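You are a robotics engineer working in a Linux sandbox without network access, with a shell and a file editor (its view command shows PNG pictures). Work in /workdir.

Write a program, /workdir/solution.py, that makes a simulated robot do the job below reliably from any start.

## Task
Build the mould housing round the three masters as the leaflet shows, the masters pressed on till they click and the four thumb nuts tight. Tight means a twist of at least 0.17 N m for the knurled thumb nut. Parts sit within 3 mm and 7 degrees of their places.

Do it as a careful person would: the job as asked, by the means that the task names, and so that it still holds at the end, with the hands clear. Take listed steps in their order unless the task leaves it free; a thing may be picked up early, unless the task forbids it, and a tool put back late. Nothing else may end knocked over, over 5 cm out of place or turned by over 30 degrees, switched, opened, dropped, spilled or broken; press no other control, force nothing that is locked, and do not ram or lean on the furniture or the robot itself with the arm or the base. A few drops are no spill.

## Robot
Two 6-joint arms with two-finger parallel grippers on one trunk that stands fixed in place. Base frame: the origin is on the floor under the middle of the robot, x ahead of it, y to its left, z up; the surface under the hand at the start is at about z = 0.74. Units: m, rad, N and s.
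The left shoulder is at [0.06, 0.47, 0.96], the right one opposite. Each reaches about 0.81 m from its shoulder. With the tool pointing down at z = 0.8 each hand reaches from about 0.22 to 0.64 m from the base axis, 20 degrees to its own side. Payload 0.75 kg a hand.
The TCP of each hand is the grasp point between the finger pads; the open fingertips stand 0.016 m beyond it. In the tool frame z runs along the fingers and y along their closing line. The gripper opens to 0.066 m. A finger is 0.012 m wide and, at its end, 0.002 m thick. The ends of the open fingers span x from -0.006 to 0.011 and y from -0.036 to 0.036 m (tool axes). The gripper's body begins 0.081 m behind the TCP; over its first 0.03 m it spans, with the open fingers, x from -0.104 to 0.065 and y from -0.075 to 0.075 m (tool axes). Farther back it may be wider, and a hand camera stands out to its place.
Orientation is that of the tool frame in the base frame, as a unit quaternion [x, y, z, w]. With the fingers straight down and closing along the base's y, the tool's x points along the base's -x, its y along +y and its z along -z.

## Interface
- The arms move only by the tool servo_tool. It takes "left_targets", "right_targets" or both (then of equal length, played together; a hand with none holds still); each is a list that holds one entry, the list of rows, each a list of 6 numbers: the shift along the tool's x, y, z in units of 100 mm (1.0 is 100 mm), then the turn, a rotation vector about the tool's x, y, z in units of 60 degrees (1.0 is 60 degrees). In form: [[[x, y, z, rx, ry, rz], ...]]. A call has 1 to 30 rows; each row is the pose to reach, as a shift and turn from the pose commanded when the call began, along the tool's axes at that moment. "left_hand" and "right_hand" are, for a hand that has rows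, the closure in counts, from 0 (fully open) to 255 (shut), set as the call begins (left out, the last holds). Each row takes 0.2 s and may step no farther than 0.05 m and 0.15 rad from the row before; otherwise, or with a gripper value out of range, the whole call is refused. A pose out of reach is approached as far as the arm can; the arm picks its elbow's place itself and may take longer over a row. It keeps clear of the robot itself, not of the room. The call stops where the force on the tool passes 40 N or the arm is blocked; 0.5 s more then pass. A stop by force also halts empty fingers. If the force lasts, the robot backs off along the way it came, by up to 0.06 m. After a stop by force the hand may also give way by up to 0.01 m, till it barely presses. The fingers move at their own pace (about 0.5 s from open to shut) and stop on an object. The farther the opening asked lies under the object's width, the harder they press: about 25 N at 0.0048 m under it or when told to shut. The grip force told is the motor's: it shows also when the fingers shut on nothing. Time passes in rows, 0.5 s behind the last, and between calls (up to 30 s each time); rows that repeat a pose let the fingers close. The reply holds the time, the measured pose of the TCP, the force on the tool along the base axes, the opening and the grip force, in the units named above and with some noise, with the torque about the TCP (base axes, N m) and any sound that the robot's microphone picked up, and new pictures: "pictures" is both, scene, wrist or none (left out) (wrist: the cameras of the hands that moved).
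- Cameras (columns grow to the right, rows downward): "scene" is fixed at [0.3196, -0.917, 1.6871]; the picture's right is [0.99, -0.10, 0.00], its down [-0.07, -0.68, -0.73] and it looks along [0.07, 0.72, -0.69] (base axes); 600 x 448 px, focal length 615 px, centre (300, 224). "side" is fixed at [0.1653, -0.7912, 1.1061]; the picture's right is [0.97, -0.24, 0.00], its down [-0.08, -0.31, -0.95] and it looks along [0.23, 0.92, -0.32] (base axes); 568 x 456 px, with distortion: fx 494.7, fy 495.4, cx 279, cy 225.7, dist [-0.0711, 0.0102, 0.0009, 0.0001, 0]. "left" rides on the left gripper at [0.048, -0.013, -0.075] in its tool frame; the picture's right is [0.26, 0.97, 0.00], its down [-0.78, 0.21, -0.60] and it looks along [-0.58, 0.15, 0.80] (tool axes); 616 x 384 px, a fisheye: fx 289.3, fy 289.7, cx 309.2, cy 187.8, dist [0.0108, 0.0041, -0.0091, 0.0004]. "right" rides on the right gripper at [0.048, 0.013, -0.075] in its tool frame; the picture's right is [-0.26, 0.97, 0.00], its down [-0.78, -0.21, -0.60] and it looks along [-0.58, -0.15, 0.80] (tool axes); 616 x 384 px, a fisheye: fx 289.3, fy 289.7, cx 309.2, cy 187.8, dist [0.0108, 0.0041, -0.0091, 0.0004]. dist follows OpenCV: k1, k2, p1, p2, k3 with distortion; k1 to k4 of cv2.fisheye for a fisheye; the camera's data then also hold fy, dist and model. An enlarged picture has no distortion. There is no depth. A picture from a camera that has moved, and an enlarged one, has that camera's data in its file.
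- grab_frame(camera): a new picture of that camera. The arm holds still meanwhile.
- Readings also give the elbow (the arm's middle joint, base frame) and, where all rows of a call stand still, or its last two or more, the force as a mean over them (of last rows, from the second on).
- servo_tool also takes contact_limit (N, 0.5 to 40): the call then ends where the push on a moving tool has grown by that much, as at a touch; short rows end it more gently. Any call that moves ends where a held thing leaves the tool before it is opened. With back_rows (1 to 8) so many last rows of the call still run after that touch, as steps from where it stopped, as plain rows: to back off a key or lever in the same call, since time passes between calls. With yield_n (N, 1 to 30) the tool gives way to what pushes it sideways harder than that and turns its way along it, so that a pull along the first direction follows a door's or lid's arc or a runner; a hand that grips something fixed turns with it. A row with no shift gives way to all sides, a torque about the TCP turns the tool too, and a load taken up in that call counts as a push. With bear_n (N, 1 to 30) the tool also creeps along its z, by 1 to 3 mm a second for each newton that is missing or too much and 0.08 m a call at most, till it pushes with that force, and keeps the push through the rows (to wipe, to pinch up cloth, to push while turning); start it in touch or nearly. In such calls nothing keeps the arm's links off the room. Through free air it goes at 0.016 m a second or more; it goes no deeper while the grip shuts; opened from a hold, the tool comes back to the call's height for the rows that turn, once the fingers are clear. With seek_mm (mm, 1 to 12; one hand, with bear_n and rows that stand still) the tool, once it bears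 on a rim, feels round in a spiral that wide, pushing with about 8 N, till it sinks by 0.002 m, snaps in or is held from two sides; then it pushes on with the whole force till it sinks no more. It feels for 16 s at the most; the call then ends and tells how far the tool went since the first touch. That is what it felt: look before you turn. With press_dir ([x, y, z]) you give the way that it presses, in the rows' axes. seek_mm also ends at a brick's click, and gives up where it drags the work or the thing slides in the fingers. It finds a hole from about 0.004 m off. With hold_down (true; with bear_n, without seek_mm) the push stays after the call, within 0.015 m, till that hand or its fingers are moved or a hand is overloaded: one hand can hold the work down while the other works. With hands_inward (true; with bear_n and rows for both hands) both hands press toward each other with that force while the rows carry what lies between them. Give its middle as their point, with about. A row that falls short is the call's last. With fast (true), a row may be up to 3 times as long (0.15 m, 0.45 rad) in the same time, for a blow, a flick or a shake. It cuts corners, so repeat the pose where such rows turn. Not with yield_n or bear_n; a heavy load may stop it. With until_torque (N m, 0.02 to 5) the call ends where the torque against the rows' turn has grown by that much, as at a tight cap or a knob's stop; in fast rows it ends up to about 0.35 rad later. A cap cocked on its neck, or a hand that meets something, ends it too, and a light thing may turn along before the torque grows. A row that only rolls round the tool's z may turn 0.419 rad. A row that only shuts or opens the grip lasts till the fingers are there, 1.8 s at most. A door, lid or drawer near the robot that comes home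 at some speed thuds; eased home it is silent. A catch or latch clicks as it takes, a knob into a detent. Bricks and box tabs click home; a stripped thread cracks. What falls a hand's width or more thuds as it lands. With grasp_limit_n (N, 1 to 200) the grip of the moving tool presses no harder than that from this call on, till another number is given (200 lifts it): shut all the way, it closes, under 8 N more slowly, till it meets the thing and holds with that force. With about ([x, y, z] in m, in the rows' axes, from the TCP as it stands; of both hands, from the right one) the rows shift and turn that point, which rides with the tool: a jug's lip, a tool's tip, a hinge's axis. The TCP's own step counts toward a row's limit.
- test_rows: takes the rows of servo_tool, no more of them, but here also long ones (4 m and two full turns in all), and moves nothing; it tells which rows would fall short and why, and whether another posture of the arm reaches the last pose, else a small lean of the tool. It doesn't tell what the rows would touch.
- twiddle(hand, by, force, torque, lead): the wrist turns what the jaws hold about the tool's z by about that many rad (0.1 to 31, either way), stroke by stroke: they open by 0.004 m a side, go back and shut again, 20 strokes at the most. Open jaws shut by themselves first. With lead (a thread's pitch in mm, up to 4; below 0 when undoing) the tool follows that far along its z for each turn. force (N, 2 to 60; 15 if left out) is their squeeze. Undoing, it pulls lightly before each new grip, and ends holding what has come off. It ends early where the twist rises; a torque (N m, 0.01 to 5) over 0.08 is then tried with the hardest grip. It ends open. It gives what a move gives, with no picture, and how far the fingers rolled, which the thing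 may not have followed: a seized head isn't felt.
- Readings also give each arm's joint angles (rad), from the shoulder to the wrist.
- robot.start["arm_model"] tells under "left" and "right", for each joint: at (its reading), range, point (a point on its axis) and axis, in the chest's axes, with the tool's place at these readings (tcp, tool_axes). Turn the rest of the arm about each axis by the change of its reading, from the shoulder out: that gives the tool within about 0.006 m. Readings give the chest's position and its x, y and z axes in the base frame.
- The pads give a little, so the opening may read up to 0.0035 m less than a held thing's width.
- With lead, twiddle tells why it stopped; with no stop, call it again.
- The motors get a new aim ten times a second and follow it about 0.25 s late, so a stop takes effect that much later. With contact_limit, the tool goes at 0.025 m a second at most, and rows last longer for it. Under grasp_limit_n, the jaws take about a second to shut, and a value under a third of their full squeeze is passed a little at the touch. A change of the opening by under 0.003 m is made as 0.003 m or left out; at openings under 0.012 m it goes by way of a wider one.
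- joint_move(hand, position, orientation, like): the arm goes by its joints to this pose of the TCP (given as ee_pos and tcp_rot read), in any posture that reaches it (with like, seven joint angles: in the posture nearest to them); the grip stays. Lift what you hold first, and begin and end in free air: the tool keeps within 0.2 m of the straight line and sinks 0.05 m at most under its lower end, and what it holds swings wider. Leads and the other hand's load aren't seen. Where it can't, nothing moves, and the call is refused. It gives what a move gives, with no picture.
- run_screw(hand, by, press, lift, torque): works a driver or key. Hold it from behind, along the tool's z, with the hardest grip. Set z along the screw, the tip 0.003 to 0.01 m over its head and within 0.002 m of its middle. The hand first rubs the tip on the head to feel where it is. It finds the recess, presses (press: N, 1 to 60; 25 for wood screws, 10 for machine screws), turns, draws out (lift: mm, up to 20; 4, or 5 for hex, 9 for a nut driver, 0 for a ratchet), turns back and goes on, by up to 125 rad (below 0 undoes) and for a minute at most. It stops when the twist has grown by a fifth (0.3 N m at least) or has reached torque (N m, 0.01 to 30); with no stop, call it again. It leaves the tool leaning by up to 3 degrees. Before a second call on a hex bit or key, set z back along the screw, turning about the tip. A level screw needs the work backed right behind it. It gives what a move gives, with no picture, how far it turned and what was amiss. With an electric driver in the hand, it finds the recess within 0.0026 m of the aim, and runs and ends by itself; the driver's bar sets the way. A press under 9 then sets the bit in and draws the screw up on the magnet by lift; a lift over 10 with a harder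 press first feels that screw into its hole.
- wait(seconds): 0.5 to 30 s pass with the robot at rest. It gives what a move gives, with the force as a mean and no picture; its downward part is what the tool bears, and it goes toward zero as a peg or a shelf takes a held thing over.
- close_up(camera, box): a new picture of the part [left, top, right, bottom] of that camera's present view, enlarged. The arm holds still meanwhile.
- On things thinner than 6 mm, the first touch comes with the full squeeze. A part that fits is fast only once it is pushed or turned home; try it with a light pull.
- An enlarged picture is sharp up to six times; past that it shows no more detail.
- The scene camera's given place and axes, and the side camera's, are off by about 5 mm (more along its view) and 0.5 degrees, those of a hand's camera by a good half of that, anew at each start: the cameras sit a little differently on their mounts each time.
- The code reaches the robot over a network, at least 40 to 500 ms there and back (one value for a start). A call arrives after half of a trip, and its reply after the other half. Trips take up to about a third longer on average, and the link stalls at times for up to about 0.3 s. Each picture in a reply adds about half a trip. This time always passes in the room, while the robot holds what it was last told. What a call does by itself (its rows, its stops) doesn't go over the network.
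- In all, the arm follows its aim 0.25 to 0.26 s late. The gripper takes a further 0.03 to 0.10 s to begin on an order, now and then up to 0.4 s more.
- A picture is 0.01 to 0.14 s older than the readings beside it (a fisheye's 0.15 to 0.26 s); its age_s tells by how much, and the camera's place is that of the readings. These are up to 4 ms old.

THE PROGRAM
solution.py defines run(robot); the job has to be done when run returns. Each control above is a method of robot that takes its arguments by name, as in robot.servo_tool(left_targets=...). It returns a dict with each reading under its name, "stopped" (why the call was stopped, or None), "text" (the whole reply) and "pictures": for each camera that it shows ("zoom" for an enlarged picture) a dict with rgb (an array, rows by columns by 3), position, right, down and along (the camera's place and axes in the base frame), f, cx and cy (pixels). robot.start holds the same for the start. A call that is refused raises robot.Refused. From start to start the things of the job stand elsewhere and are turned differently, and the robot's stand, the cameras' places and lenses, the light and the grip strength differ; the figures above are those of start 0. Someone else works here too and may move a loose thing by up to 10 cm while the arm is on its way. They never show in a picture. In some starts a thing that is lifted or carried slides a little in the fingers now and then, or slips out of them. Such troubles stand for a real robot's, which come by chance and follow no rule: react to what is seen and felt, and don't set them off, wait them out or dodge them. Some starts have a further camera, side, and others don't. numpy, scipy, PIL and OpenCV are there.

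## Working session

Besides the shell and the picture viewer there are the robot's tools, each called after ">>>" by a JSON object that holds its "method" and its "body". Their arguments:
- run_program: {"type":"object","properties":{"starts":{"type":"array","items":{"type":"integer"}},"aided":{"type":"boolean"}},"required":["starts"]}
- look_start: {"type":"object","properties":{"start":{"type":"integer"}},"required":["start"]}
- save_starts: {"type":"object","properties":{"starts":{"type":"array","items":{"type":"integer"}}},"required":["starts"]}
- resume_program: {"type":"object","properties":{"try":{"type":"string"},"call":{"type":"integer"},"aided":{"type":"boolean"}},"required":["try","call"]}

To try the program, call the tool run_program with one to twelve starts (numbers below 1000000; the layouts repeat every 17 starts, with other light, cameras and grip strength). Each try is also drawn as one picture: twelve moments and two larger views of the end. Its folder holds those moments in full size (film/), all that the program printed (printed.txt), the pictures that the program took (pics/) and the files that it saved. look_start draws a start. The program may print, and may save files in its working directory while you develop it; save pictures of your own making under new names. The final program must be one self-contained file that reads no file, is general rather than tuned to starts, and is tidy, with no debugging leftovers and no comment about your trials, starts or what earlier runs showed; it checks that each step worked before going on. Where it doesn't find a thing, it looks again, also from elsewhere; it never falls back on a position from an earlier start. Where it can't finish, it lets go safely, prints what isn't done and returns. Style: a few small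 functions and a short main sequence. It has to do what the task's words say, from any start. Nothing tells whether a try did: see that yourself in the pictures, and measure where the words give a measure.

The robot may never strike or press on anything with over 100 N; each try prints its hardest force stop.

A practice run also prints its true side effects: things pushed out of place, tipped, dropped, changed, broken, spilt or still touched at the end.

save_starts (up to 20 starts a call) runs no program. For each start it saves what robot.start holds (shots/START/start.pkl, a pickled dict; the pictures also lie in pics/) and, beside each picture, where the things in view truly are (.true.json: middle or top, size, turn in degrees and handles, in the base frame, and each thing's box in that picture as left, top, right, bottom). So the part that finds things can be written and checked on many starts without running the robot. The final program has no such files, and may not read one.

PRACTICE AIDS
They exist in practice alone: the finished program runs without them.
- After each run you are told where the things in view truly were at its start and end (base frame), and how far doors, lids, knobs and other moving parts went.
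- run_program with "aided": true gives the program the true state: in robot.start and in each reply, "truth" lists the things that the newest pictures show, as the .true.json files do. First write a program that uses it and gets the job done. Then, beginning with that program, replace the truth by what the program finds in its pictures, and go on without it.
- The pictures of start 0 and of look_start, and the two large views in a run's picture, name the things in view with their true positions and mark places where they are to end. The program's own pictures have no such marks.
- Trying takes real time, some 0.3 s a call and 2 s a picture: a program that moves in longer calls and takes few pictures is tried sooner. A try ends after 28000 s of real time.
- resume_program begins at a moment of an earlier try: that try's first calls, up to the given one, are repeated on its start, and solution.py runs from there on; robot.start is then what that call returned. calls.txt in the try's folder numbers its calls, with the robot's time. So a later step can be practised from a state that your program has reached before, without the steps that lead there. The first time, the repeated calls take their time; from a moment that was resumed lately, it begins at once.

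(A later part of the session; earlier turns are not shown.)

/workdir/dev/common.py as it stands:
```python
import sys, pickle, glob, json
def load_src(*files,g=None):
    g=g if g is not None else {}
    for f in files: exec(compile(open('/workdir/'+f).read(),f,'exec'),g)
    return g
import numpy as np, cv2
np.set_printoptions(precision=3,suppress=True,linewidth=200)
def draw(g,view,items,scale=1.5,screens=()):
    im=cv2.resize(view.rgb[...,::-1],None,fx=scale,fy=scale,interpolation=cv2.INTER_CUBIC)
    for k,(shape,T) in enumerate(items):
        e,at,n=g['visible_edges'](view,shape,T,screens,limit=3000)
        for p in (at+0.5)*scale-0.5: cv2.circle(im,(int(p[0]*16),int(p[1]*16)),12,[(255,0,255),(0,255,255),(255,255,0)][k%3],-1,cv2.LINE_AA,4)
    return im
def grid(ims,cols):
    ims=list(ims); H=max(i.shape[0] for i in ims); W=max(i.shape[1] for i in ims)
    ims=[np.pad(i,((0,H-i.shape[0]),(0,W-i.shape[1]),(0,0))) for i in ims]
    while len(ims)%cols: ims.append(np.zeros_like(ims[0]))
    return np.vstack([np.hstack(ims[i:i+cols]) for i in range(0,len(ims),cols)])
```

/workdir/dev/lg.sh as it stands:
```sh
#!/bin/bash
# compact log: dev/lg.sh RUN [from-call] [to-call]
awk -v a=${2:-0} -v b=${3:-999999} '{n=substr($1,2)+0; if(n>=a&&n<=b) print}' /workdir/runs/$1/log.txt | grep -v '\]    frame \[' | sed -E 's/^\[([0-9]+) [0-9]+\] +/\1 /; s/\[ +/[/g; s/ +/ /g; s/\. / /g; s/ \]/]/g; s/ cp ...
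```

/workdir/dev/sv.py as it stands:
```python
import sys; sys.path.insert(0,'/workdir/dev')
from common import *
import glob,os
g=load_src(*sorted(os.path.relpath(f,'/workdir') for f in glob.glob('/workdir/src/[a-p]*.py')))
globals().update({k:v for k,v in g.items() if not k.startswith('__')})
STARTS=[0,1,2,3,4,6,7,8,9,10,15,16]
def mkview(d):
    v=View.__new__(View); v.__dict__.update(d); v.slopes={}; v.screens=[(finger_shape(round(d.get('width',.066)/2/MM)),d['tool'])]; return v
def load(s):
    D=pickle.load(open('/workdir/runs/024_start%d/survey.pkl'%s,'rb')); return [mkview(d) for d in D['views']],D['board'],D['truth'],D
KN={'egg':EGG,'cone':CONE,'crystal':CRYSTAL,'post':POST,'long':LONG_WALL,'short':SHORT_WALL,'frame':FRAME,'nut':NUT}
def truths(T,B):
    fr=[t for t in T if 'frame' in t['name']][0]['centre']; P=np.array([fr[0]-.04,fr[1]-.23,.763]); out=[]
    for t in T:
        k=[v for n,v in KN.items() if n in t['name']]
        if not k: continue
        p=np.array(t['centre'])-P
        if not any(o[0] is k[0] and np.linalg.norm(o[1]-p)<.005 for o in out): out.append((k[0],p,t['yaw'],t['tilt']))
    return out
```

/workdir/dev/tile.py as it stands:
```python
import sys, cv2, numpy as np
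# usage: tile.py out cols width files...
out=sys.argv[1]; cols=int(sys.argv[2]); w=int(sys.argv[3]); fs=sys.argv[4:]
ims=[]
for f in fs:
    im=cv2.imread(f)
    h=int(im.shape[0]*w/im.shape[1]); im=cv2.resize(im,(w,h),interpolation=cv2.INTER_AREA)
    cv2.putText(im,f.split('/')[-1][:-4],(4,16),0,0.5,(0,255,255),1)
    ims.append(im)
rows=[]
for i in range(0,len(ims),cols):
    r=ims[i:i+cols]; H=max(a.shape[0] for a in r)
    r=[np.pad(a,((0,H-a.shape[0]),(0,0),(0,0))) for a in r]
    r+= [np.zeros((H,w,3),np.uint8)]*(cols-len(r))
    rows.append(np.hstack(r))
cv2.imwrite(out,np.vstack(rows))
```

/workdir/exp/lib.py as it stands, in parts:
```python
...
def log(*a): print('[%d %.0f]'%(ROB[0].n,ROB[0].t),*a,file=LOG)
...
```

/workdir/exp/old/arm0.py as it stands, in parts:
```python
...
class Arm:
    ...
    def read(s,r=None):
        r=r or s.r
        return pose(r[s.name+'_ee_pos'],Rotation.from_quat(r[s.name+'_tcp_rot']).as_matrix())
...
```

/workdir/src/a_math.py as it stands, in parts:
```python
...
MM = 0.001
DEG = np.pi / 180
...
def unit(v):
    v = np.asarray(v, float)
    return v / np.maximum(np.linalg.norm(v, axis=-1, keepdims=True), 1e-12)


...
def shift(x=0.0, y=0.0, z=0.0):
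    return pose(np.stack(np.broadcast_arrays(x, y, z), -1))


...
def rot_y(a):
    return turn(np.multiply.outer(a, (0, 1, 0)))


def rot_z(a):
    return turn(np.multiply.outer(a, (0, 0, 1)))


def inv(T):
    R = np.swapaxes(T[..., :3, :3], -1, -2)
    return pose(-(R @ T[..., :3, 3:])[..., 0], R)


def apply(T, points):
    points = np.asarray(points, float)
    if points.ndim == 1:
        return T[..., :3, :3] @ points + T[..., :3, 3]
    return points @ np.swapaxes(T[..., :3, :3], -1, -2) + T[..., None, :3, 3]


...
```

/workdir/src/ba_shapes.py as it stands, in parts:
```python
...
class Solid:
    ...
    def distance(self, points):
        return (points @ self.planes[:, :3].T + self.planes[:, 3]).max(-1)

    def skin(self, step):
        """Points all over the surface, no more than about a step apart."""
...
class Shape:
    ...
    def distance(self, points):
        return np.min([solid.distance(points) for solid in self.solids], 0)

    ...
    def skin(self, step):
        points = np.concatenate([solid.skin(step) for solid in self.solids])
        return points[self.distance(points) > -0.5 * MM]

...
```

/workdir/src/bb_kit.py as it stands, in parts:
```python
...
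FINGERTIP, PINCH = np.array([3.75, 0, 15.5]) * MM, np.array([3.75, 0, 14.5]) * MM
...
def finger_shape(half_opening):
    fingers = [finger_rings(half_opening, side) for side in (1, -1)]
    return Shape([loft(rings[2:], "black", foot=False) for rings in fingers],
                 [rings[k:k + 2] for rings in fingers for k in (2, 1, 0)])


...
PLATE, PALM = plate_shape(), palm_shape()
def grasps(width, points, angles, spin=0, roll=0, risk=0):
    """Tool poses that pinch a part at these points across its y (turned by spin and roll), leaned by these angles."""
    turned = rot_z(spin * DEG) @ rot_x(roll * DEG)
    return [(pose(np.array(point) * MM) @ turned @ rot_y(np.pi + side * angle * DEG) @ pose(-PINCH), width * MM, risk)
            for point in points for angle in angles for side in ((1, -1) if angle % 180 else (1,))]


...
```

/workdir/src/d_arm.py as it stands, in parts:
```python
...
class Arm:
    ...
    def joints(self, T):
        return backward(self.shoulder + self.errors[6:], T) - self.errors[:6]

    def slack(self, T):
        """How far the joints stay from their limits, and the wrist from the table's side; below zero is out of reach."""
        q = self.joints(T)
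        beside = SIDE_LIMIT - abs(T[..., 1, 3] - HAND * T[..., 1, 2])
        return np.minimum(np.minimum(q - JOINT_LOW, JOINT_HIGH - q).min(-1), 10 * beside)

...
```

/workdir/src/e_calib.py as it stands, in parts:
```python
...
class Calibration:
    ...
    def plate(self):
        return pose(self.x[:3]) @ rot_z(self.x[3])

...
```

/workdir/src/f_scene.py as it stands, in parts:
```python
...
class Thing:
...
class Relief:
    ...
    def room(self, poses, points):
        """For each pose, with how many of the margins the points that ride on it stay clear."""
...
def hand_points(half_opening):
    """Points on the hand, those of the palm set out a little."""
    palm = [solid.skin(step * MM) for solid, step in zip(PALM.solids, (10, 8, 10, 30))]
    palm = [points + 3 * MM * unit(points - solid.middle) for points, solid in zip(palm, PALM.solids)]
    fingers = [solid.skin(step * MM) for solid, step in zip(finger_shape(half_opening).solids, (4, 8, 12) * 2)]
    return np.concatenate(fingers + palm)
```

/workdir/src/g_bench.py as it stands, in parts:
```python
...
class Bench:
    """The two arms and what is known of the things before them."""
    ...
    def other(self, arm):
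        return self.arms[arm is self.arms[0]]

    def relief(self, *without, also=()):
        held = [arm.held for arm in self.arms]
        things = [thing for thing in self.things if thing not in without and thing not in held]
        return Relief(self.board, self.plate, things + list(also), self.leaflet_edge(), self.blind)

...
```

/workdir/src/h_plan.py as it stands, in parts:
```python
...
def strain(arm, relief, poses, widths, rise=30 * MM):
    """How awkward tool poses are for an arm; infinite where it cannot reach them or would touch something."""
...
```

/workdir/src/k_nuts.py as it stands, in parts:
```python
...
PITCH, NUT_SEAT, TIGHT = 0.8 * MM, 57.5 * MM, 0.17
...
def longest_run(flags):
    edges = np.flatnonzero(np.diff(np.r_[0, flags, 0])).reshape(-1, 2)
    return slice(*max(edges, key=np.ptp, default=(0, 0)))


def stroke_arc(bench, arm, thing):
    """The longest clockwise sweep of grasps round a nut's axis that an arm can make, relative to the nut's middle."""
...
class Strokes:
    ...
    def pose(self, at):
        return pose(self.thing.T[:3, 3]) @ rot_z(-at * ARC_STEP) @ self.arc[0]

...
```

```bash
cd /workdir && awk '{n=substr($1,2)+0; if((n>=1395&&n<=1456)) print}' runs/028_start31/steps.txt | grep "turn\|regrip" | sed -E 's/ +/ /g' | head -40; ls runs/028_start31/s1[0-9][0-9].jpg | tail -40 | tr '\n' ' '
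```

```text
[1395] turn 1890 [1.1 0.4 0.9] tw 0.09 w 22.0
[1397] regrip h 0.6 stray 0.75 load -1.0 w 38.4
[1398] turn 1920 [ 0.3 -1.3 0.7] tw 0.10 w 22.0
[1399] turn 1950 [-0.9 -2.3 0.7] tw 0.12 w 22.0
[1400] turn 1980 [-1.2 -1.2 0.9] tw 0.14 w 22.0
[1401] turn 2010 [-1.9 0.1 0.9] tw 0.11 w 22.0
[1402] turn 2040 [-1.5 0.5 1.3] tw 0.11 w 22.0
[1403] turn 2070 [-0.3 0.3 1.4] tw 0.11 w 22.0
[1404] turn 2100 [0.3 0.4 1.3] tw 0.08 w 22.0
[1405] turn 2130 [1. 0.2 1.2] tw 0.09 w 22.0
[1406] turn 2160 [0.8 0.4 0.6] tw 0.11 w 22.0
[1408] regrip h -0.1 stray 0.75 load -1.2 w 38.4
[1409] turn 2190 [-0.3 -0.3 0.3] tw 0.10 w 22.0
[1410] turn 2220 [-0.5 -0.3 0.3] tw 0.12 w 22.0
[1411] turn 2250 [-1.3 0.6 0.4] tw 0.07 w 22.0
[1412] turn 2280 [-1.2 0.3 0.8] tw 0.08 w 22.0
[1413] turn 2310 [-0.4 0. 1.8] tw 0.10 w 22.0
[1414] turn 2340 [0.7 0. 1.5] tw 0.10 w 22.0
[1415] turn 2370 [0.3 0.3 1.5] tw 0.07 w 22.0
[1416] turn 2400 [0.7 0.5 1.4] tw 0.11 w 22.0
[1417] turn 2430 [1.2 0.6 0.2] tw 0.13 w 22.0
[1419] regrip h 0.7 stray 0.98 load 0.1 w 38.0
[1420] turn 2460 [ 0.3 -0.4 0.5] tw 0.12 w 22.0
[1421] turn 2490 [-0.4 -0.8 0.7] tw 0.07 w 22.0
[1422] turn 2520 [-1.5 0.7 0.7] tw 0.14 w 22.0
[1423] turn 2550 [-1.3 0.8 0.8] tw 0.09 w 22.0
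[1424] turn 2580 [0. 0.2 1.9] tw 0.09 w 22.0
[1425] turn 2610 [-0.2 0.7 1.8] tw 0.09 w 22.0
[1426] turn 2640 [0.5 0.9 1.7] tw 0.08 w 22.0
[1427] turn 2670 [0.6 0.4 1.8] tw 0.10 w 22.0
[1428] turn 2700 [1.7 0.3 1.1] tw 0.13 w 22.0
[1430] regrip h -1.0 stray 0.16 load -0.7 w 38.0
[1431] turn 2730 [-1.9 1.2 -0.8] tw 0.13 w 22.0
[1432] turn 2760 [-1.9 1.1 -0.5] tw 0.11 w 22.0
[1433] turn 2790 [-1.8 1.4 0. ] tw 0.08 w 22.0
[1434] turn 2820 [-1.3 0.7 0.5] tw 0.06 w 22.0
[1435] turn 2850 [0.3 0. 1.8] tw 0.11 w 22.0
[1436] turn 2880 [0.8 0.5 1.4] tw 0.12 w 22.0
[1437] turn 2910 [0.2 0.7 1.1] tw 0.11 w 22.0
[1438] turn 2940 [0.4 1.1 1.1] tw 0.11 w 22.0
runs/028_start31/s100.jpg runs/028_start31/s101.jpg runs/028_start31/s102.jpg runs/028_start31/s103.jpg runs/028_start31/s104.jpg runs/028_start31/s105.jpg runs/028_start31/s106.jpg runs/028_start31/s107.jpg runs/028_start31/s108.jpg runs/028_start31/s109.jpg runs/028_start31/s110.jpg runs/028_start31/s111.jpg runs/028_start31/s112.jpg runs/028_start31/s113.jpg runs/028_start31/s114.jpg runs/028_start31/s115.jpg runs/028_start31/s116.jpg runs/028_start31/s117.jpg runs/028_start31/s118.jpg runs/028_start31/s119.jpg runs/028_start31/s120.jpg runs/028_start31/s121.jpg runs/028_start31/s122.jpg runs/028_start31/s123.jpg runs/028_start31/s124.jpg runs/028_start31/s125.jpg runs/028_start31/s126.jpg runs/028_start31/s127.jpg runs/028_start31/s128.jpg 
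```

```bash
cd /workdir && dev/lg.sh 028_start31 1237 1510 | cut -c1-130 | grep -v "^[0-9]* gate" | head -40;  python3 dev/tile.py out/t.jpg 3 400 runs/028_start31/s10{2,3}.jpg runs/028_start31/s11{1,2,3,6}.jpg
```

```text
1237 102 nut fit [-11.8 -74.5 58.7 0.2 -45] sup 0.69 88 change [0.2 0.3 0.2 0.1 -0.1 0]
1237 === slot 13 nut
1237 plan nut [-105 -380 -16 0 2.] cost 5.2 right angle 15 w 25
1241 103 nut fit [-105.5 -379.6 -16.5 0 1.7] sup 0.00 88 change [-0.7 0.1 0 -0 -0 -0]
1241 TROUBLE sight_lying:1525 < pick:1568 < carry:1895 < seat:1924 the nut is not where it was
1275 STOCK 12 views; missing []
1275 nut [-95, -317, -5, 0, 3]; nut [130, -169, -17, 0, -5]; nut [-163, -388, -16, 0, 136]
1275 plan nut [-163 -388 -16 0 136.] cost 5.2 right angle 15 w 25
1278 104 nut fit [-163.2 -385.7 -16.7 1.2 136.9] sup 0.57 88 change [1.7 -0.9 -0.2 0.5 1.1 1.1]
1289 105 nut held fit [-163 -385.9 17.4 0.5 152.4] sup 0.65 62 change [0.7 -0.1 -0.5 -0.7 -0.6 -0]
1289 rest right lean 15 [306.4 75.9 757]
1291 106 nut held fit [-167.3 -18.1 14.3 0.3 60] sup 0.68 61 change [-0.7 0.2 0.9 0.1 -0.8 -0]
1304 107 nut fit [-163.9 -13.3 -3.1 0.7 59.8] sup 0.68 88 change [-0.4 -0.3 2.4 0.5 -0.4 -0.3]
1304 plan nut [-164 -13 -3 1 60.] cost 0.5 left angle 0 w 25
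1309 108 nut fit [-163.2 -15.4 -3.4 0.3 59.5] sup 0.60 87 change [-1.5 -1.7 -0.2 -0.4 0.7 -0.2]
1320 109 nut held fit [-162.3 -15.3 30.2 0.7 179.7] sup 0.61 70 change [0.6 0.2 -1.1 0.7 0.1 -0]
1320 seat left lean 1 [45 75 62.1]
1323 110 nut held fit [-12.4 72.6 84.8 1.4 90.2] sup 0.59 71 change [-0.7 -0 1.1 0.5 1.2 -0.1]
1324 111 plate [-56.7 0.1 0 0 0.6] sup 0.04 35
1341 end h -3.0 stray 0.39 load 3.7 w 23.6
1346 112 nut fit [-12.3 74.8 61.9 0 90.4] sup 0.54 86 change [-0.9 -0.6 -0.2 -0 -0 -0.3]
1348 113 nut fit [-13.3 76.5 60.4 0.1 90.4] sup 0.62 87 change [1.8 1.1 -1.4 -0 -0 -0]
1380 114 nut fit [-12 76 58 0 90.4] sup 0.62 86 change [-0.5 -1.3 0.4 0.1 0.1 -0]
1442 115 nut fit [-10 76.6 58.6 0.1 90.4] sup 0.61 87 change [0.6 -2.1 1.1 0.1 0.1 0]
1456 116 nut fit [-8.3 78.1 58.5 0.1 90.4] sup 0.57 87 change [1.4 -1.6 0.5 -0 -0.2 -0]
1456 TROUBLE screw_down:1826 the nut does not get tight
1490 STOCK 12 views; missing []
1490 nut [-95, -316, -5, 0, 4]; nut [130, -169, -17, 0, -6]
1492 117 nut fit [-9 77.9 59 0.1 90.4] sup 0.66 87 change [-0.2 0.7 0.4 -0 0 0]
```

View /workdir/out/t.jpg

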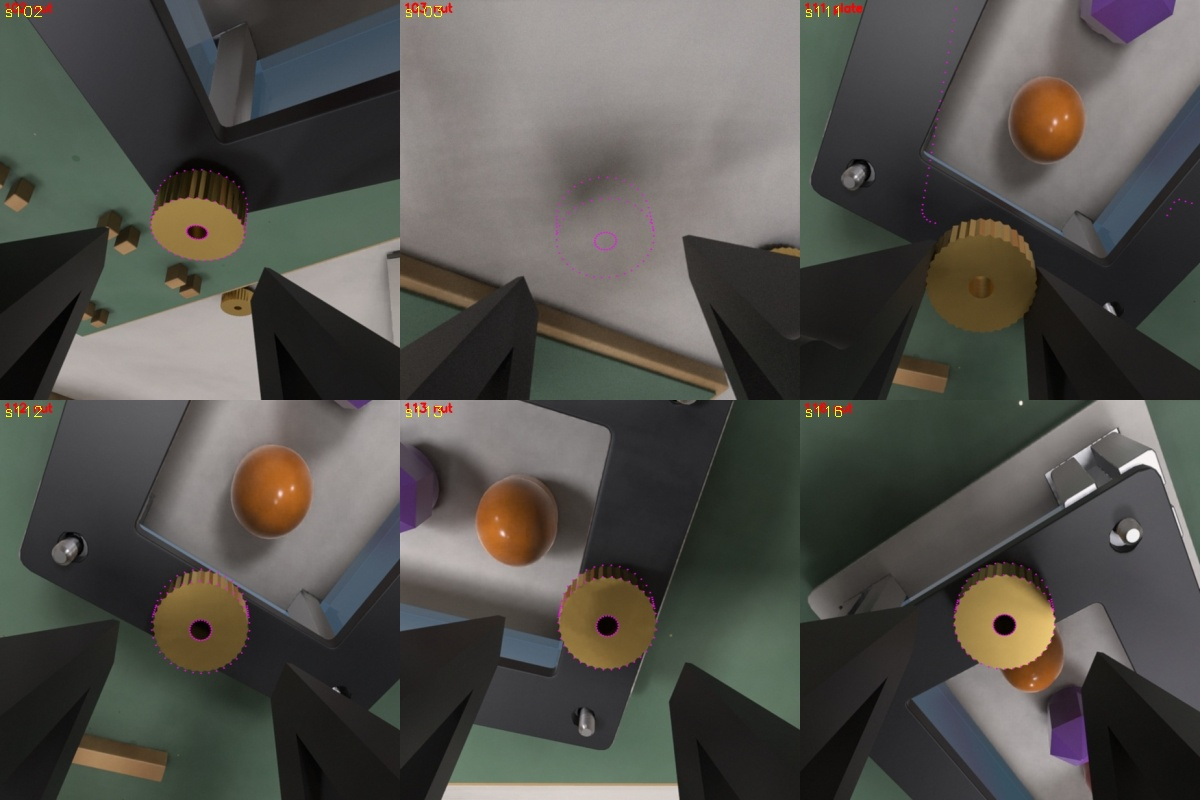

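```bash
cd /workdir
cat dev/t_seq.py | head -40; cat > dev/t_hold.py <<'E'
exec(open('/workdir/dev/sv.py').read())
from scipy.spatial import cKDTree
import time
class R: start=pickle.load(open('/workdir/shots/0/start.pkl','rb'))
def prodding(arm, relief, points, leans):
    turns = (rot_z(np.arange(24)[:, None] * 15 * DEG) @ rot_y(np.pi + np.array(leans) * DEG)).reshape(-1, 4, 4)
    poses = (pose(points)[:, None] @ turns @ pose(-FINGERTIP)).reshape(-1,4,4)
    askew = abs(np.cross(unit((poses[:, :3, 3] - arm.shoulder) * (1,1,0)), poses[:, :3, 2])[:, 2])
    return poses, strain(arm, relief, shift(z=6*MM) @ poses, 0) + 8 * askew
for P in [(.47,.04),(.52,.14),(.52,.04),(.47,.09),(.57,.09)]:
    b=Bench(R); b.blind=False; b.board=b.plate=shift(*P,.763)
    b.things=[Thing(s.kind,b.plate@s.T) for s in b.slots]
    for t in b.things[12:]:
      for arm in b.arms:
        merit,arc,_=stroke_arc(b,arm,t)
        if arc is None: print(P,(t.T[:2,3]-P)*1000,arm.name,'none'); continue
        t0=time.time(); h=b.other(arm)
        swept=apply(pose(t.T[:3,3])@arc[::2],hand_points(19)).reshape(-1,3); tree=cKDTree(swept)
        spots=apply(b.plate,np.array([(0,75,51),(0,-75,51),(45,35,51),(-45,35,51),(45,-35,51),(-45,-35,51)])*MM)
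        poses,costs=prodding(h,b.relief(),spots,(0,15,-15,30,-30,45,-45,55,-55))
        ok=np.flatnonzero(np.isfinite(costs)); pts=PALM.skin(25*MM)
        pts=np.r_[pts,finger_shape(0).skin(20*MM)]
        d=tree.query(apply(poses[ok],pts),distance_upper_bound=.06)[0].min(1)
        c=costs[ok]+0.03/np.maximum(np.minimum(d,.06)-.02,1e-9)
        k=ok[c.argmin()]
        print(P,(t.T[:2,3]-P)*1000,arm.name,'arc',len(arc),'lean %.0f'%np.degrees(np.arccos(-arc[0,2,2])),'| hold cost %.1f clear %.0f'%(min(c.min(),999),min(d[c.argmin()],1)*1000),((apply(poses[k],FINGERTIP)[:2]-P)*1000).round(),'lean %.0f'%np.degrees(np.arccos(-poses[k][2,2])),'boxup' if poses[k][2,0]<0 else 'boxdown',h.joints(poses[k]).round(2),'%.1fs'%(time.time()-t0))
E
python3 dev/t_hold.py
```

```text
exec(open('/workdir/dev/sv.py').read())
import time
L=pickle.load(open('/workdir/out/layouts.pkl','rb')); K={k.name:k for k in KIT}
class R: start=pickle.load(open('/workdir/shots/5/start.pkl','rb'))
def mkbench(s):
    b=Bench(R); B=pose(np.round((L[s][0][:3,3]-(.47,.04,.763))/.05)*.05+(.47,.04,.763)); b.board=b.plate=B; b.blind=False; b.things=[Thing(K[n],B@inv(L[s][0])@T) for n,T in L[s][1]]
    for a in b.arms: a.reply=dict(a.reply)
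    return b
def rel(bench,T):
    R=inv(bench.board)@T; return np.r_[R[:3,3]*1000,np.arccos(np.clip(R[2,2],-1,1))/DEG,np.arctan2(*(R[1::-1,2] if abs(R[2,2])<.9 else R[1::-1,0]))/DEG].round().astype(int).tolist()
OUT=[]
def pick(b,a,t,skew,l,n): a.held=t; a.hold=inv(t.kind.grasps[n]); a.reply[a.name+'_width']=t.kind.widths[n]-.0015; OUT.append(a.name[0]+'%.0f'%(np.arccos(-t.kind.grasps[n][2,2])/DEG)+'*'*int(t.kind.risks[n]>0)+'~'*int(skew!=0))
def put_down(b,a,T): a.held.T=settled(b,a.held.kind,T); a.held=None; OUT.append('.')
def hand_over(b,a,T,l,n): t=a.held; a.held=None; OUT.append('>'); pick(b,b.other(a),t,0,l,n); return b.other(a)
def insert(b,a,slot,T): a.held.T=b.plate@T; a.held=None
def debug_plan(t,c,*a): OUT.append(' %s(%.0f)'%(t.kind.name[:4],c)+(str(rel(B_[0],t.T)) if c==np.inf else ''))
B_=[0]
g.update(pick=pick,put_down=put_down,hand_over=hand_over,insert=insert,debug_plan=debug_plan,debug_move=lambda *a:0)
def sim(b,slot):
    OUT.clear(); B_[0]=b; fetch_early(b)
    ts=loose(b,slot.kind); t=ts[0] if len(ts)==1 else min(ts,key=lambda t:Plan(b,t,slot).first_grasp()[0])
    try: carry(b,t,slot)
    except Trouble as e: OUT.append(' FAIL '+str(e))
    for a in b.arms: a.held=None
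    t.T=b.plate@slot.T; t.slot=slot; slot.thing=t
    return ''.join(OUT)
if __name__=='__main__':
  for s in (map(int,sys.argv[1:]) if sys.argv[1:] else sorted(L)):
    b=mkbench(s); t0=time.time(); print(s,' |'.join(sim(b,slot) for slot in b.slots),'%.0fs'%(time.time()-t0),flush=True)
(0.47, 0.04) [ 45. -75.] left arc 8 lean 30 | hold cost 8.2 clear 33 [-45.  35.] lean 45 boxdown [ 1.2   1.1   0.73 -0.82  1.13 -1.64] 0.1s
(0.47, 0.04) [ 45. -75.] right arc 17 lean 30 | hold cost 3.2 clear 1000 [ 0. 75.] lean 45 boxdown [-0.59  0.53  1.9  -1.61  0.32 -1.19] 0.2s
(0.47, 0.04) [45. 75.] left arc 37 lean 0 | hold cost 3.7 clear 56 [  0. -75.] lean 45 boxdown [0.74 0.64 1.67 1.26 0.23 1.67] 0.2s
(0.47, 0.04) [45. 75.] right arc 2 lean 50 | hold cost 11.8 clear 26 [-45. -35.] lean 55 boxdown [-1.19  0.84  1.39  1.23  0.94  1.15] 0.1s
(0.47, 0.04) [-45. -75.] left arc 18 lean 30 | hold cost 47.2 clear 21 [  0. -75.] lean 55 boxdown [0.52 0.91 1.23 1.13 1.06 1.2 ] 0.1s
(0.47, 0.04) [-45. -75.] right arc 37 lean 0 | hold cost 4.0 clear 39 [ 0. 75.] lean 45 boxdown [-0.59  0.53  1.9  -1.61  0.32 -1.19] 0.4s
(0.47, 0.04) [-45.  75.] left arc 37 lean 0 | hold cost 4.0 clear 58 [  0. -75.] lean 55 boxdown [0.72 0.66 1.77 2.25 0.35 0.67] 0.2s
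(0.47, 0.04) [-45.  75.] right arc 6 lean 30 | hold cost 13.2 clear 24 [ 0. 75.] lean 55 boxdown [-0.41  0.7   1.68 -1.36  0.88 -0.97] 0.2s
(0.52, 0.14) [ 45. -75.] left arc 14 lean 30 | hold cost 999.0 clear 1 [  0. -75.] lean 45 boxdown [0.81 0.96 1.03 0.42 0.42 2.58] 0.1s
(0.52, 0.14) [ 45. -75.] right arc 3 lean 60 | hold cost 1.0 clear 1000 [ 0. 75.] lean 15 boxup [-0.5   0.59  1.52 -0.01  0.77  0.02] 0.1s
(0.52, 0.14) [45. 75.] left arc 37 lean 0 | hold cost 2.5 clear 56 [  0. -75.] lean 45 boxdown [0.81 0.96 1.03 0.42 0.42 2.58] 0.1s
(0.52, 0.14) [45. 75.] right none
(0.52, 0.14) [-45. -75.] left arc 37 lean 0 | hold cost 999.0 clear 0 [  0. -75.] lean 45 boxdown [0.81 0.96 1.03 0.42 0.42 2.58] 0.1s
(0.52, 0.14) [-45. -75.] right arc 9 lean 30 | hold cost 1.1 clear 1000 [ 0. 75.] lean 0 boxup [-0.5   0.74  1.22  0.    1.19 -2.07] 0.2s
(0.52, 0.14) [-45.  75.] left arc 37 lean 0 | hold cost 3.2 clear 39 [  0. -75.] lean 45 boxdown [0.81 0.96 1.03 0.42 0.42 2.58] 0.1s
(0.52, 0.14) [-45.  75.] right none
(0.52, 0.04) [ 45. -75.] left arc 7 lean 40 | hold cost 13.9 clear 27 [-45.  35.] lean 55 boxdown [ 1.16  1.23  0.58 -1.    1.1  -1.6 ] 0.1s
(0.52, 0.04) [ 45. -75.] right arc 11 lean 30 | hold cost 2.7 clear 54 [ 0. 75.] lean 30 boxdown [-0.57  0.65  1.5  -0.44  0.56 -2.34] 0.1s
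(0.52, 0.04) [45. 75.] left arc 19 lean 30 | hold cost 2.9 clear 1000 [  0. -75.] lean 45 boxdown [0.67 0.74 1.47 0.98 0.32 1.91] 0.1s
(0.52, 0.04) [45. 75.] right none
(0.52, 0.04) [-45. -75.] left arc 14 lean 30 | hold cost 19.5 clear 23 [  0. -75.] lean 55 boxdown [0.48 1.08 0.88 1.05 1.18 1.36] 0.1s
(0.52, 0.04) [-45. -75.] right arc 21 lean 15 | hold cost 2.9 clear 49 [ 0. 75.] lean 30 boxdown [-0.57  0.65  1.5  -0.44  0.56 -2.34] 0.2s
(0.52, 0.04) [-45.  75.] left arc 37 lean 0 | hold cost 3.8 clear 39 [  0. -75.] lean 45 boxdown [0.67 0.74 1.47 0.98 0.32 1.91] 0.2s
(0.52, 0.04) [-45.  75.] right arc 6 lean 40 | hold cost 9.8 clear 27 [45. 35.] lean 45 boxup [-0.45  0.98  0.97 -0.86  0.99  1.53] 0.2s
(0.47, 0.09) [ 45. -75.] left arc 15 lean 30 | hold cost 13.1 clear 25 [-45. -35.] lean 55 boxdown [ 1.23  1.02  1.   -1.1   1.05 -1.36] 0.1s
(0.47, 0.09) [ 45. -75.] right arc 11 lean 30 | hold cost 2.6 clear 56 [ 0. 75.] lean 30 boxdown [-0.6   0.45  1.88 -0.31  0.31 -2.69] 0.2s
(0.47, 0.09) [45. 75.] left arc 37 lean 0 | hold cost 3.5 clear 56 [  0. -75.] lean 45 boxdown [0.81 0.73 1.49 0.83 0.22 2.15] 0.1s
(0.47, 0.09) [45. 75.] right none
(0.47, 0.09) [-45. -75.] left arc 37 lean nan | hold cost 999.0 clear 0 [  0. -75.] lean 30 boxup [ 0.89  0.8   1.19 -0.08  0.63  0.16] 0.1s
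(0.47, 0.09) [-45. -75.] right arc 19 lean 15 | hold cost 2.9 clear 50 [ 0. 75.] lean 30 boxdown [-0.53  0.47  1.84 -0.61  0.44 -2.12] 0.3s
(0.47, 0.09) [-45.  75.] left arc 37 lean 0 | hold cost 3.9 clear 47 [  0. -75.] lean 45 boxdown [0.74 0.77 1.4  1.   0.47 1.77] 0.1s
(0.47, 0.09) [-45.  75.] right arc 3 lean 60 | hold cost 2.0 clear 44 [45. 35.] lean 0 boxup [-0.64  0.94  0.84  0.    1.37 -1.69] 0.2s
(0.57, 0.09) [ 45. -75.] left arc 6 lean 40 | hold cost 999.0 clear 2 [  0. -75.] lean 45 boxup [ 0.75  0.95  1.03  0.06  0.38 -0.08] 0.1s
(0.57, 0.09) [ 45. -75.] right arc 2 lean 50 | hold cost 1.1 clear 1000 [ 0. 75.] lean 30 boxup [-0.54  0.67  1.44  0.02  0.5  -0.03] 0.1s
(0.57, 0.09) [45. 75.] left arc 17 lean 30 | hold cost 2.7 clear 44 [  0. -75.] lean 45 boxup [ 0.75  0.95  1.03  0.06  0.38 -0.08] 0.1s
(0.57, 0.09) [45. 75.] right none
(0.57, 0.09) [-45. -75.] left arc 14 lean 30 | hold cost 999.0 clear 1 [  0. -75.] lean 45 boxup [ 0.75  0.95  1.03  0.06  0.38 -0.08] 0.1s
(0.57, 0.09) [-45. -75.] right arc 11 lean 30 | hold cost 2.7 clear 59 [ 0. 75.] lean 15 boxdown [-0.46  0.86  1.01 -0.22  1.1  -2.21] 0.1s
(0.57, 0.09) [-45.  75.] left arc 37 lean 0 | hold cost 3.8 clear 39 [  0. -75.] lean 45 boxdown [0.68 0.97 1.   0.57 0.49 2.36] 0.1s
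(0.57, 0.09) [-45.  75.] right none/workdir/dev/t_hold.py:26: RuntimeWarning: invalid value encountered in arccos
  print(P,(t.T[:2,3]-P)*1000,arm.name,'arc',len(arc),'lean %.0f'%np.degrees(np.arccos(-arc[0,2,2])),'| hold cost %.1f clear %.0f'%(min(c.min(),999),min(d[c.argmin()],1)*1000),((apply(poses[k],FINGERTIP)[:2]-P)*1000).round(),'lean %.0f'%np.degrees(np.arccos(-poses[k][2,2])),'boxup' if poses[k][2,0]<0 else 'boxdown',h.joints(poses[k]).round(2),'%.1fs'%(time.time()-t0))
```

```bash
cd /workdir && cat > dev/t_hold.py <<'E'
exec(open('/workdir/dev/sv.py').read())
import time
class R: start=pickle.load(open('/workdir/shots/0/start.pkl','rb'))
ARC_STEP=5*DEG
def prodding(arm, relief, points, leans):
    turns = (rot_z(np.arange(24)[:, None] * 15 * DEG) @ rot_y(np.pi + np.array(leans) * DEG)).reshape(-1, 4, 4)
    poses = (pose(points)[:, None] @ turns @ pose(-FINGERTIP)).reshape(-1,4,4)
    askew = abs(np.cross(unit((poses[:, :3, 3] - arm.shoulder) * (1,1,0)), poses[:, :3, 2])[:, 2])
    return poses, strain(arm, relief, shift(z=6*MM) @ poses, 0) + 8 * askew
SK=np.r_[PALM.skin(25*MM),finger_shape(0).skin(20*MM)]; print(len(SK))
def clear_of(tool, points):
    local = apply(np.float32(inv(tool)), np.float32(points))
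    return np.minimum(PALM.distance(local), finger_shape(19).distance(local)).min(-1)
def arcs(arm,relief,seated):
    for grasp, _, _ in grasps(0, [(0, 0, 0.5)], (0, 15, 25,35, 42, 48, 54)):
        lean = round(np.arccos(-grasp[2, 2].clip(-1,1)) / DEG)
        arc = seated@rot_z(-np.arange(144) * ARC_STEP) @ grasp @ shift(0 if lean else 3 * MM)
        q=arm.joints(arc)
        fine = (arm.slack(arc) > 0.04)&(q[:,2]>0.5)
        fine &= relief.room(shift(z=-1.5 * MM) @ arc, hand_points(19)) == 3
        fine[1:] &= abs(np.diff(q, axis=0)).max(1) < 0.2
        yield lean,arc[longest_run(fine)][:55]
for P in [(.47,.04),(.52,.14),(.52,.04),(.47,.09),(.57,.09)]:
    b=Bench(R); b.blind=False; b.board=b.plate=shift(*P,.763)
    b.things=[Thing(s.kind,b.plate@s.T) for s in b.slots]
    for t in b.things[12:]:
      out=[]; t0=time.time(); relief=b.relief(t)
      for arm in b.arms:
        h=b.other(arm)
        spots=apply(b.plate,np.array([(0,75,51),(0,-75,51),(45,35,51),(-45,35,51),(45,-35,51),(-45,-35,51)])*MM)
        poses,costs=prodding(h,relief,spots,(0,15,-15,30,-30,45,-45,55,-55))
        ok=np.argsort(costs)[:300]; ok=ok[costs[ok]<9]; opts=[]
        for lean,arc in arcs(arm,relief,shift(*t.T[:2,3],.763+NUT_SEAT)):
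            if len(arc)<3: continue
            pts=apply(poses[ok],SK)
            clear=np.array([clear_of(T,pts) for T in arc[::2]]).repeat(2,0)[:len(arc)]>20*MM
            ln=np.array([len(arc[longest_run(c)]) for c in clear.T]); m=np.log(np.maximum(ln-2,1e-3))-lean/60-.08*costs[ok]; k=m.argmax()
            opts.append((m[k],'%s lean %d arc %d(%d) hold %s lean %.0f c %.1f'%(arm.name,lean,5*(ln[k]-1),5*(len(arc)-1),((apply(poses[ok[k]],FINGERTIP)[:2]-P)*1000).round(),np.degrees(np.arccos(-poses[ok[k]][2,2].clip(-1,1))),costs[ok[k]])))
        out+=sorted(opts)[::-1][:1+(t is b.things[12])]
      print(P,(t.T[:2,3]-P)*1000,'%.1fs'%(time.time()-t0)); [print('      %.2f %s'%o) for o in sorted(out)[::-1] if o[0]>-3]
E
python3 dev/t_hold.py
```

```text
239
(0.47, 0.04) [ 45. -75.] 7.1s
      2.71 right lean 25 arc 125(125) hold [ 0. 75.] lean 30 c 0.7
      2.50 right lean 15 arc 90(90) hold [ 0. 75.] lean 15 c 1.1
      1.52 left lean 35 arc 80(80) hold [-45.  35.] lean 55 c 7.5
      0.63 left lean 25 arc 25(25) hold [-45.  35.] lean 45 c 4.3
(0.47, 0.04) [45. 75.] 5.3s
      3.87 left lean 0 arc 270(270) hold [  0. -75.] lean 30 c 1.3
(0.47, 0.04) [-45. -75.] 10.6s
      3.78 right lean 0 arc 270(270) hold [ 0. 75.] lean 45 c 2.4
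      1.91 left lean 25 arc 95(130) hold [  0. -75.] lean 55 c 7.0
(0.47, 0.04) [-45.  75.] 8.9s
      3.79 left lean 0 arc 270(270) hold [  0. -75.] lean 30 c 2.2
      0.76 right lean 54 arc 35(35) hold [45. 35.] lean 15 c 1.7
(0.52, 0.14) [ 45. -75.] 1.1s
      1.37 left lean 25 arc 55(95) hold [-45. -35.] lean 55 c 6.4
      0.84 left lean 35 arc 40(110) hold [-45. -35.] lean 55 c 6.5
      -0.03 right lean 42 arc 15(15) hold [ 0. 75.] lean 15 c 0.3
      -0.13 right lean 48 arc 15(15) hold [ 0. 75.] lean 15 c 0.3
(0.52, 0.14) [45. 75.] 1.0s
      3.84 left lean 0 arc 270(270) hold [  0. -75.] lean 45 c 1.7
(0.52, 0.14) [-45. -75.] 3.3s
      2.10 right lean 35 arc 80(80) hold [ 0. 75.] lean 15 c 0.3
      1.54 left lean 25 arc 65(190) hold [  0. -75.] lean 55 c 6.6
(0.52, 0.14) [-45.  75.] 1.2s
      3.84 left lean 0 arc 270(270) hold [  0. -75.] lean 45 c 1.7
(0.52, 0.04) [ 45. -75.] 3.5s
      2.18 right lean 35 arc 90(90) hold [ 0. 75.] lean 30 c 0.8
      1.91 right lean 25 arc 60(60) hold [ 0. 75.] lean 30 c 0.8
      0.06 left lean 35 arc 20(20) hold [-45.  35.] lean 55 c 5.7
(0.52, 0.04) [45. 75.] 2.4s
      2.84 left lean 25 arc 140(140) hold [  0. -75.] lean 30 c 0.5
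(0.52, 0.04) [-45. -75.] 6.6s
      3.08 right lean 15 arc 155(155) hold [ 0. 75.] lean 30 c 0.8
      1.13 left lean 35 arc 45(105) hold [  0. -75.] lean 45 c 4.6
(0.52, 0.04) [-45.  75.] 5.3s
      3.80 left lean 0 arc 270(270) hold [  0. -75.] lean 45 c 2.2
      1.04 right lean 42 arc 45(50) hold [ 0. 75.] lean 30 c 4.2
(0.47, 0.09) [ 45. -75.] 4.2s
      2.27 right lean 35 arc 95(95) hold [ 0. 75.] lean 15 c 0.5
      2.05 right lean 25 arc 65(65) hold [ 0. 75.] lean 0 c 0.3
      1.98 left lean 25 arc 100(100) hold [-45.  35.] lean 55 c 6.8
      1.21 left lean 25 arc 45(45) hold [-45. -35.] lean 55 c 5.6
(0.47, 0.09) [45. 75.] 3.7s
      3.86 left lean 0 arc 270(270) hold [  0. -75.] lean 30 c 1.4
(0.47, 0.09) [-45. -75.] 8.4s
      3.00 right lean 15 arc 145(145) hold [ 0. 75.] lean 30 c 1.0
      1.91 left lean 25 arc 95(185) hold [  0. -75.] lean 55 c 7.0
(0.47, 0.09) [-45.  75.] 5.3s
      3.76 left lean 0 arc 270(270) hold [  0. -75.] lean 45 c 2.7
      -0.27 right lean 54 arc 15(15) hold [45. 35.] lean 0 c 0.8
(0.57, 0.09) [ 45. -75.] 0.8s
      -0.14 right lean 48 arc 15(15) hold [ 0. 75.] lean 30 c 0.4
      -0.24 right lean 54 arc 15(15) hold [ 0. 75.] lean 30 c 0.4
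(0.57, 0.09) [45. 75.] 0.6s
      2.56 left lean 25 arc 115(115) hold [  0. -75.] lean 45 c 1.5
(0.57, 0.09) [-45. -75.] 2.9s
      2.21 right lean 35 arc 90(90) hold [ 0. 75.] lean 15 c 0.5
      0.48 left lean 54 arc 35(45) hold [  0. -75.] lean 55 c 5.1
(0.57, 0.09) [-45.  75.] 1.0s
      3.80 left lean 0 arc 270(270) hold [  0. -75.] lean 45 c 2.2
```

```bash
cd /workdir && cat > /tmp/a.py <<'E'
exec(open('/workdir/dev/sv.py').read())
class R: start=pickle.load(open('/workdir/shots/0/start.pkl','rb'))
print(np.array(R.start['arm_model']['right']['range']).T)
b=Bench(R); b.blind=False; b.board=b.plate=shift(.57,.09,.763)
b.things=[Thing(s.kind,b.plate@s.T) for s in b.slots[:13]]; t=b.things[12]; relief=b.relief(t)
for arm in b.arms:
  for lean in (35,42,48,54,60):
    for grasp,_,_ in grasps(0,[(0,0,.5)],(lean,)):
        arc = shift(*t.T[:2,3],.763+NUT_SEAT)@rot_z(-np.arange(72) * 5*DEG) @ grasp
        q=arm.joints(arc); room=relief.room(shift(z=-1.5 * MM) @ arc, hand_points(19))
        ok=np.flatnonzero((q[:,2]>.4)&(q[:,1]<1.25))
        if len(ok): print(arm.name,lean,'boxup' if grasp[2,0]<0 else 'boxdown',len(ok),'q2',q[ok,1].round(2)[::2],'q4',q[ok,3].round(1)[::2],'q5',q[ok,4].round(2)[::2],'q6',q[ok,5].round(1)[::2],room[ok][::2])
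E
python3 /tmp/a.py
```

```text
[[-3.054 -1.815  0.     0.035 -3.054 -1.833 -3.054]
 [ 3.054  1.222  0.     3.107  3.054  2.199  3.054]]
left 35 boxdown 9 q2 [1.2  1.13 1.11 1.13 1.21] q4 [ 0.3  0.2 -0.  -0.2 -0.3] q5 [0.95 0.84 0.81 0.85 0.98] q6 [ 2.6  2.9 -3.1 -2.8 -2.6] [3 3 3 3 3]
left 35 boxup 5 q2 [1.19 1.16 1.19] q4 [ 0.1 -0.  -0.2] q5 [0.91 0.87 0.92] q6 [-0.2  0.   0.3] [3 3 3]
left 42 boxdown 13 q2 [1.16 1.07 1.02 1.01 1.03 1.07 1.17] q4 [ 0.5  0.4  0.3 -0.  -0.3 -0.5 -0.6] q5 [0.86 0.68 0.57 0.53 0.58 0.7  0.89] q6 [ 2.3  2.5  2.8 -3.1 -2.7 -2.4 -2.2] [3 3 3 3 3 3 3]
left 42 boxup 13 q2 [1.19 1.09 1.04 1.03 1.05 1.1  1.22] q4 [ 0.5  0.4  0.2 -0.  -0.3 -0.4 -0.5] q5 [0.9  0.72 0.6  0.57 0.61 0.74 0.94] q6 [-0.8 -0.6 -0.3  0.   0.4  0.7  0.9] [3 3 3 3 3 3 3]
left 48 boxdown 15 q2 [1.15 1.05 0.99 0.97 0.97 1.   1.06 1.17] q4 [ 0.8  0.7  0.6  0.2 -0.3 -0.6 -0.7 -0.8] q5 [0.83 0.61 0.44 0.34 0.34 0.46 0.64 0.86] q6 [ 2.   2.1  2.4  2.9 -2.8 -2.3 -2.1 -2. ] [3 3 3 3 0 0 0 0]
left 48 boxup 15 q2 [1.17 1.06 1.01 0.98 0.98 1.01 1.07 1.2 ] q4 [ 0.7  0.7  0.5  0.2 -0.3 -0.6 -0.7 -0.7] q5 [0.86 0.64 0.47 0.37 0.37 0.49 0.66 0.89] q6 [-1.1 -1.  -0.7 -0.3  0.3  0.8  1.   1.1] [3 3 3 3 3 3 3 3]
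left 54 boxdown 17 q2 [1.2  1.07 1.   0.96 0.95 0.96 1.   1.08 1.22] q4 [ 0.9  1.   1.   0.8 -0.1 -0.9 -1.  -1.  -0.9] q5 [0.87 0.63 0.42 0.23 0.13 0.25 0.45 0.66 0.91] q6 [ 1.8  1.8  1.9  2.2 -3.  -2.1 -1.9 -1.8 -1.8] [3 3 3 3 0 0 0 0 0]
left 54 boxup 17 q2 [1.21 1.07 1.   0.96 0.95 0.97 1.01 1.09 1.24] q4 [ 0.9  1.   1.   0.8 -0.1 -0.8 -1.  -1.  -0.9] q5 [0.89 0.64 0.43 0.25 0.16 0.27 0.46 0.67 0.93] q6 [-1.3 -1.3 -1.2 -0.9  0.1  0.9  1.2  1.3  1.3] [3 3 3 3 3 3 3 3 3]
left 60 boxdown 17 q2 [1.18 1.06 0.99 0.96 0.95 0.96 1.   1.07 1.2 ] q4 [ 1.1  1.3  1.4  1.7 -2.9 -1.7 -1.4 -1.3 -1.1] q5 [0.83 0.6  0.39 0.19 0.05 0.22 0.42 0.63 0.87] q6 [ 1.6  1.5  1.5  1.3 -0.3 -1.4 -1.5 -1.5 -1.6] [3 3 3 2 0 0 0 0 0]
left 60 boxup 17 q2 [1.18 1.06 0.99 0.96 0.94 0.96 1.   1.07 1.21] q4 [ 1.1  1.3  1.4  1.6 -2.6 -1.5 -1.4 -1.2 -1.1] q5 [0.84 0.6  0.39 0.19 0.03 0.22 0.42 0.63 0.87] q6 [-1.5 -1.6 -1.6 -1.7  2.6  1.7  1.6  1.6  1.5] [3 3 2 0 0 0 2 3 0]
right 42 boxdown 8 q2 [1.22 1.14 1.13 1.15] q4 [ 0.4  0.2 -0.  -0.3] q5 [0.82 0.68 0.65 0.7 ] q6 [ 2.6  2.8 -3.1 -2.8] [3 3 3 3]
right 42 boxup 6 q2 [1.22 1.17 1.18] q4 [ 0.3  0.1 -0.1] q5 [0.8  0.71 0.72] q6 [-0.4 -0.1  0.2] [3 3 3]
right 48 boxdown 12 q2 [1.24 1.12 1.07 1.06 1.08 1.14] q4 [ 0.6  0.6  0.3 -0.  -0.4 -0.6] q5 [0.82 0.6  0.46 0.41 0.48 0.64] q6 [ 2.2  2.4  2.7 -3.1 -2.6 -2.3] [3 3 3 3 3 3]
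right 48 boxup 11 q2 [1.19 1.11 1.08 1.08 1.12 1.23] q4 [ 0.6  0.4  0.1 -0.2 -0.5 -0.6] q5 [0.73 0.55 0.46 0.47 0.59 0.79] q6 [-0.8 -0.6 -0.2  0.3  0.7  0.9] [3 3 3 3 3 3]
right 54 boxdown 13 q2 [1.17 1.08 1.04 1.02 1.04 1.1  1.21] q4 [ 0.9  0.9  0.6 -0.1 -0.7 -0.9 -0.9] q5 [0.68 0.46 0.28 0.21 0.32 0.51 0.74] q6 [ 2.   2.1  2.4 -3.  -2.3 -2.  -2. ] [3 3 3 3 3 3 3]
right 54 boxup 13 q2 [1.19 1.09 1.04 1.03 1.05 1.11 1.22] q4 [ 0.8  0.8  0.6 -0.1 -0.6 -0.8 -0.8] q5 [0.7  0.48 0.31 0.24 0.34 0.53 0.77] q6 [-1.1 -1.  -0.7  0.1  0.8  1.   1.1] [3 3 3 3 3 3 3]
right 60 boxdown 14 q2 [1.22 1.1  1.04 1.02 1.02 1.05 1.12] q4 [ 1.1  1.2  1.3  1.2 -1.3 -1.3 -1.2] q5 [0.74 0.5  0.29 0.08 0.13 0.34 0.56] q6 [ 1.7  1.7  1.7  1.9 -1.8 -1.7 -1.7] [3 3 3 3 3 3 3]
right 60 boxup 14 q2 [1.23 1.11 1.04 1.02 1.02 1.05 1.13] q4 [ 1.1  1.2  1.2  1.  -1.1 -1.2 -1.1] q5 [0.75 0.51 0.29 0.1  0.14 0.34 0.56] q6 [-1.4 -1.4 -1.4 -1.   1.2  1.4  1.4] [3 3 3 3 3 3 3]
```

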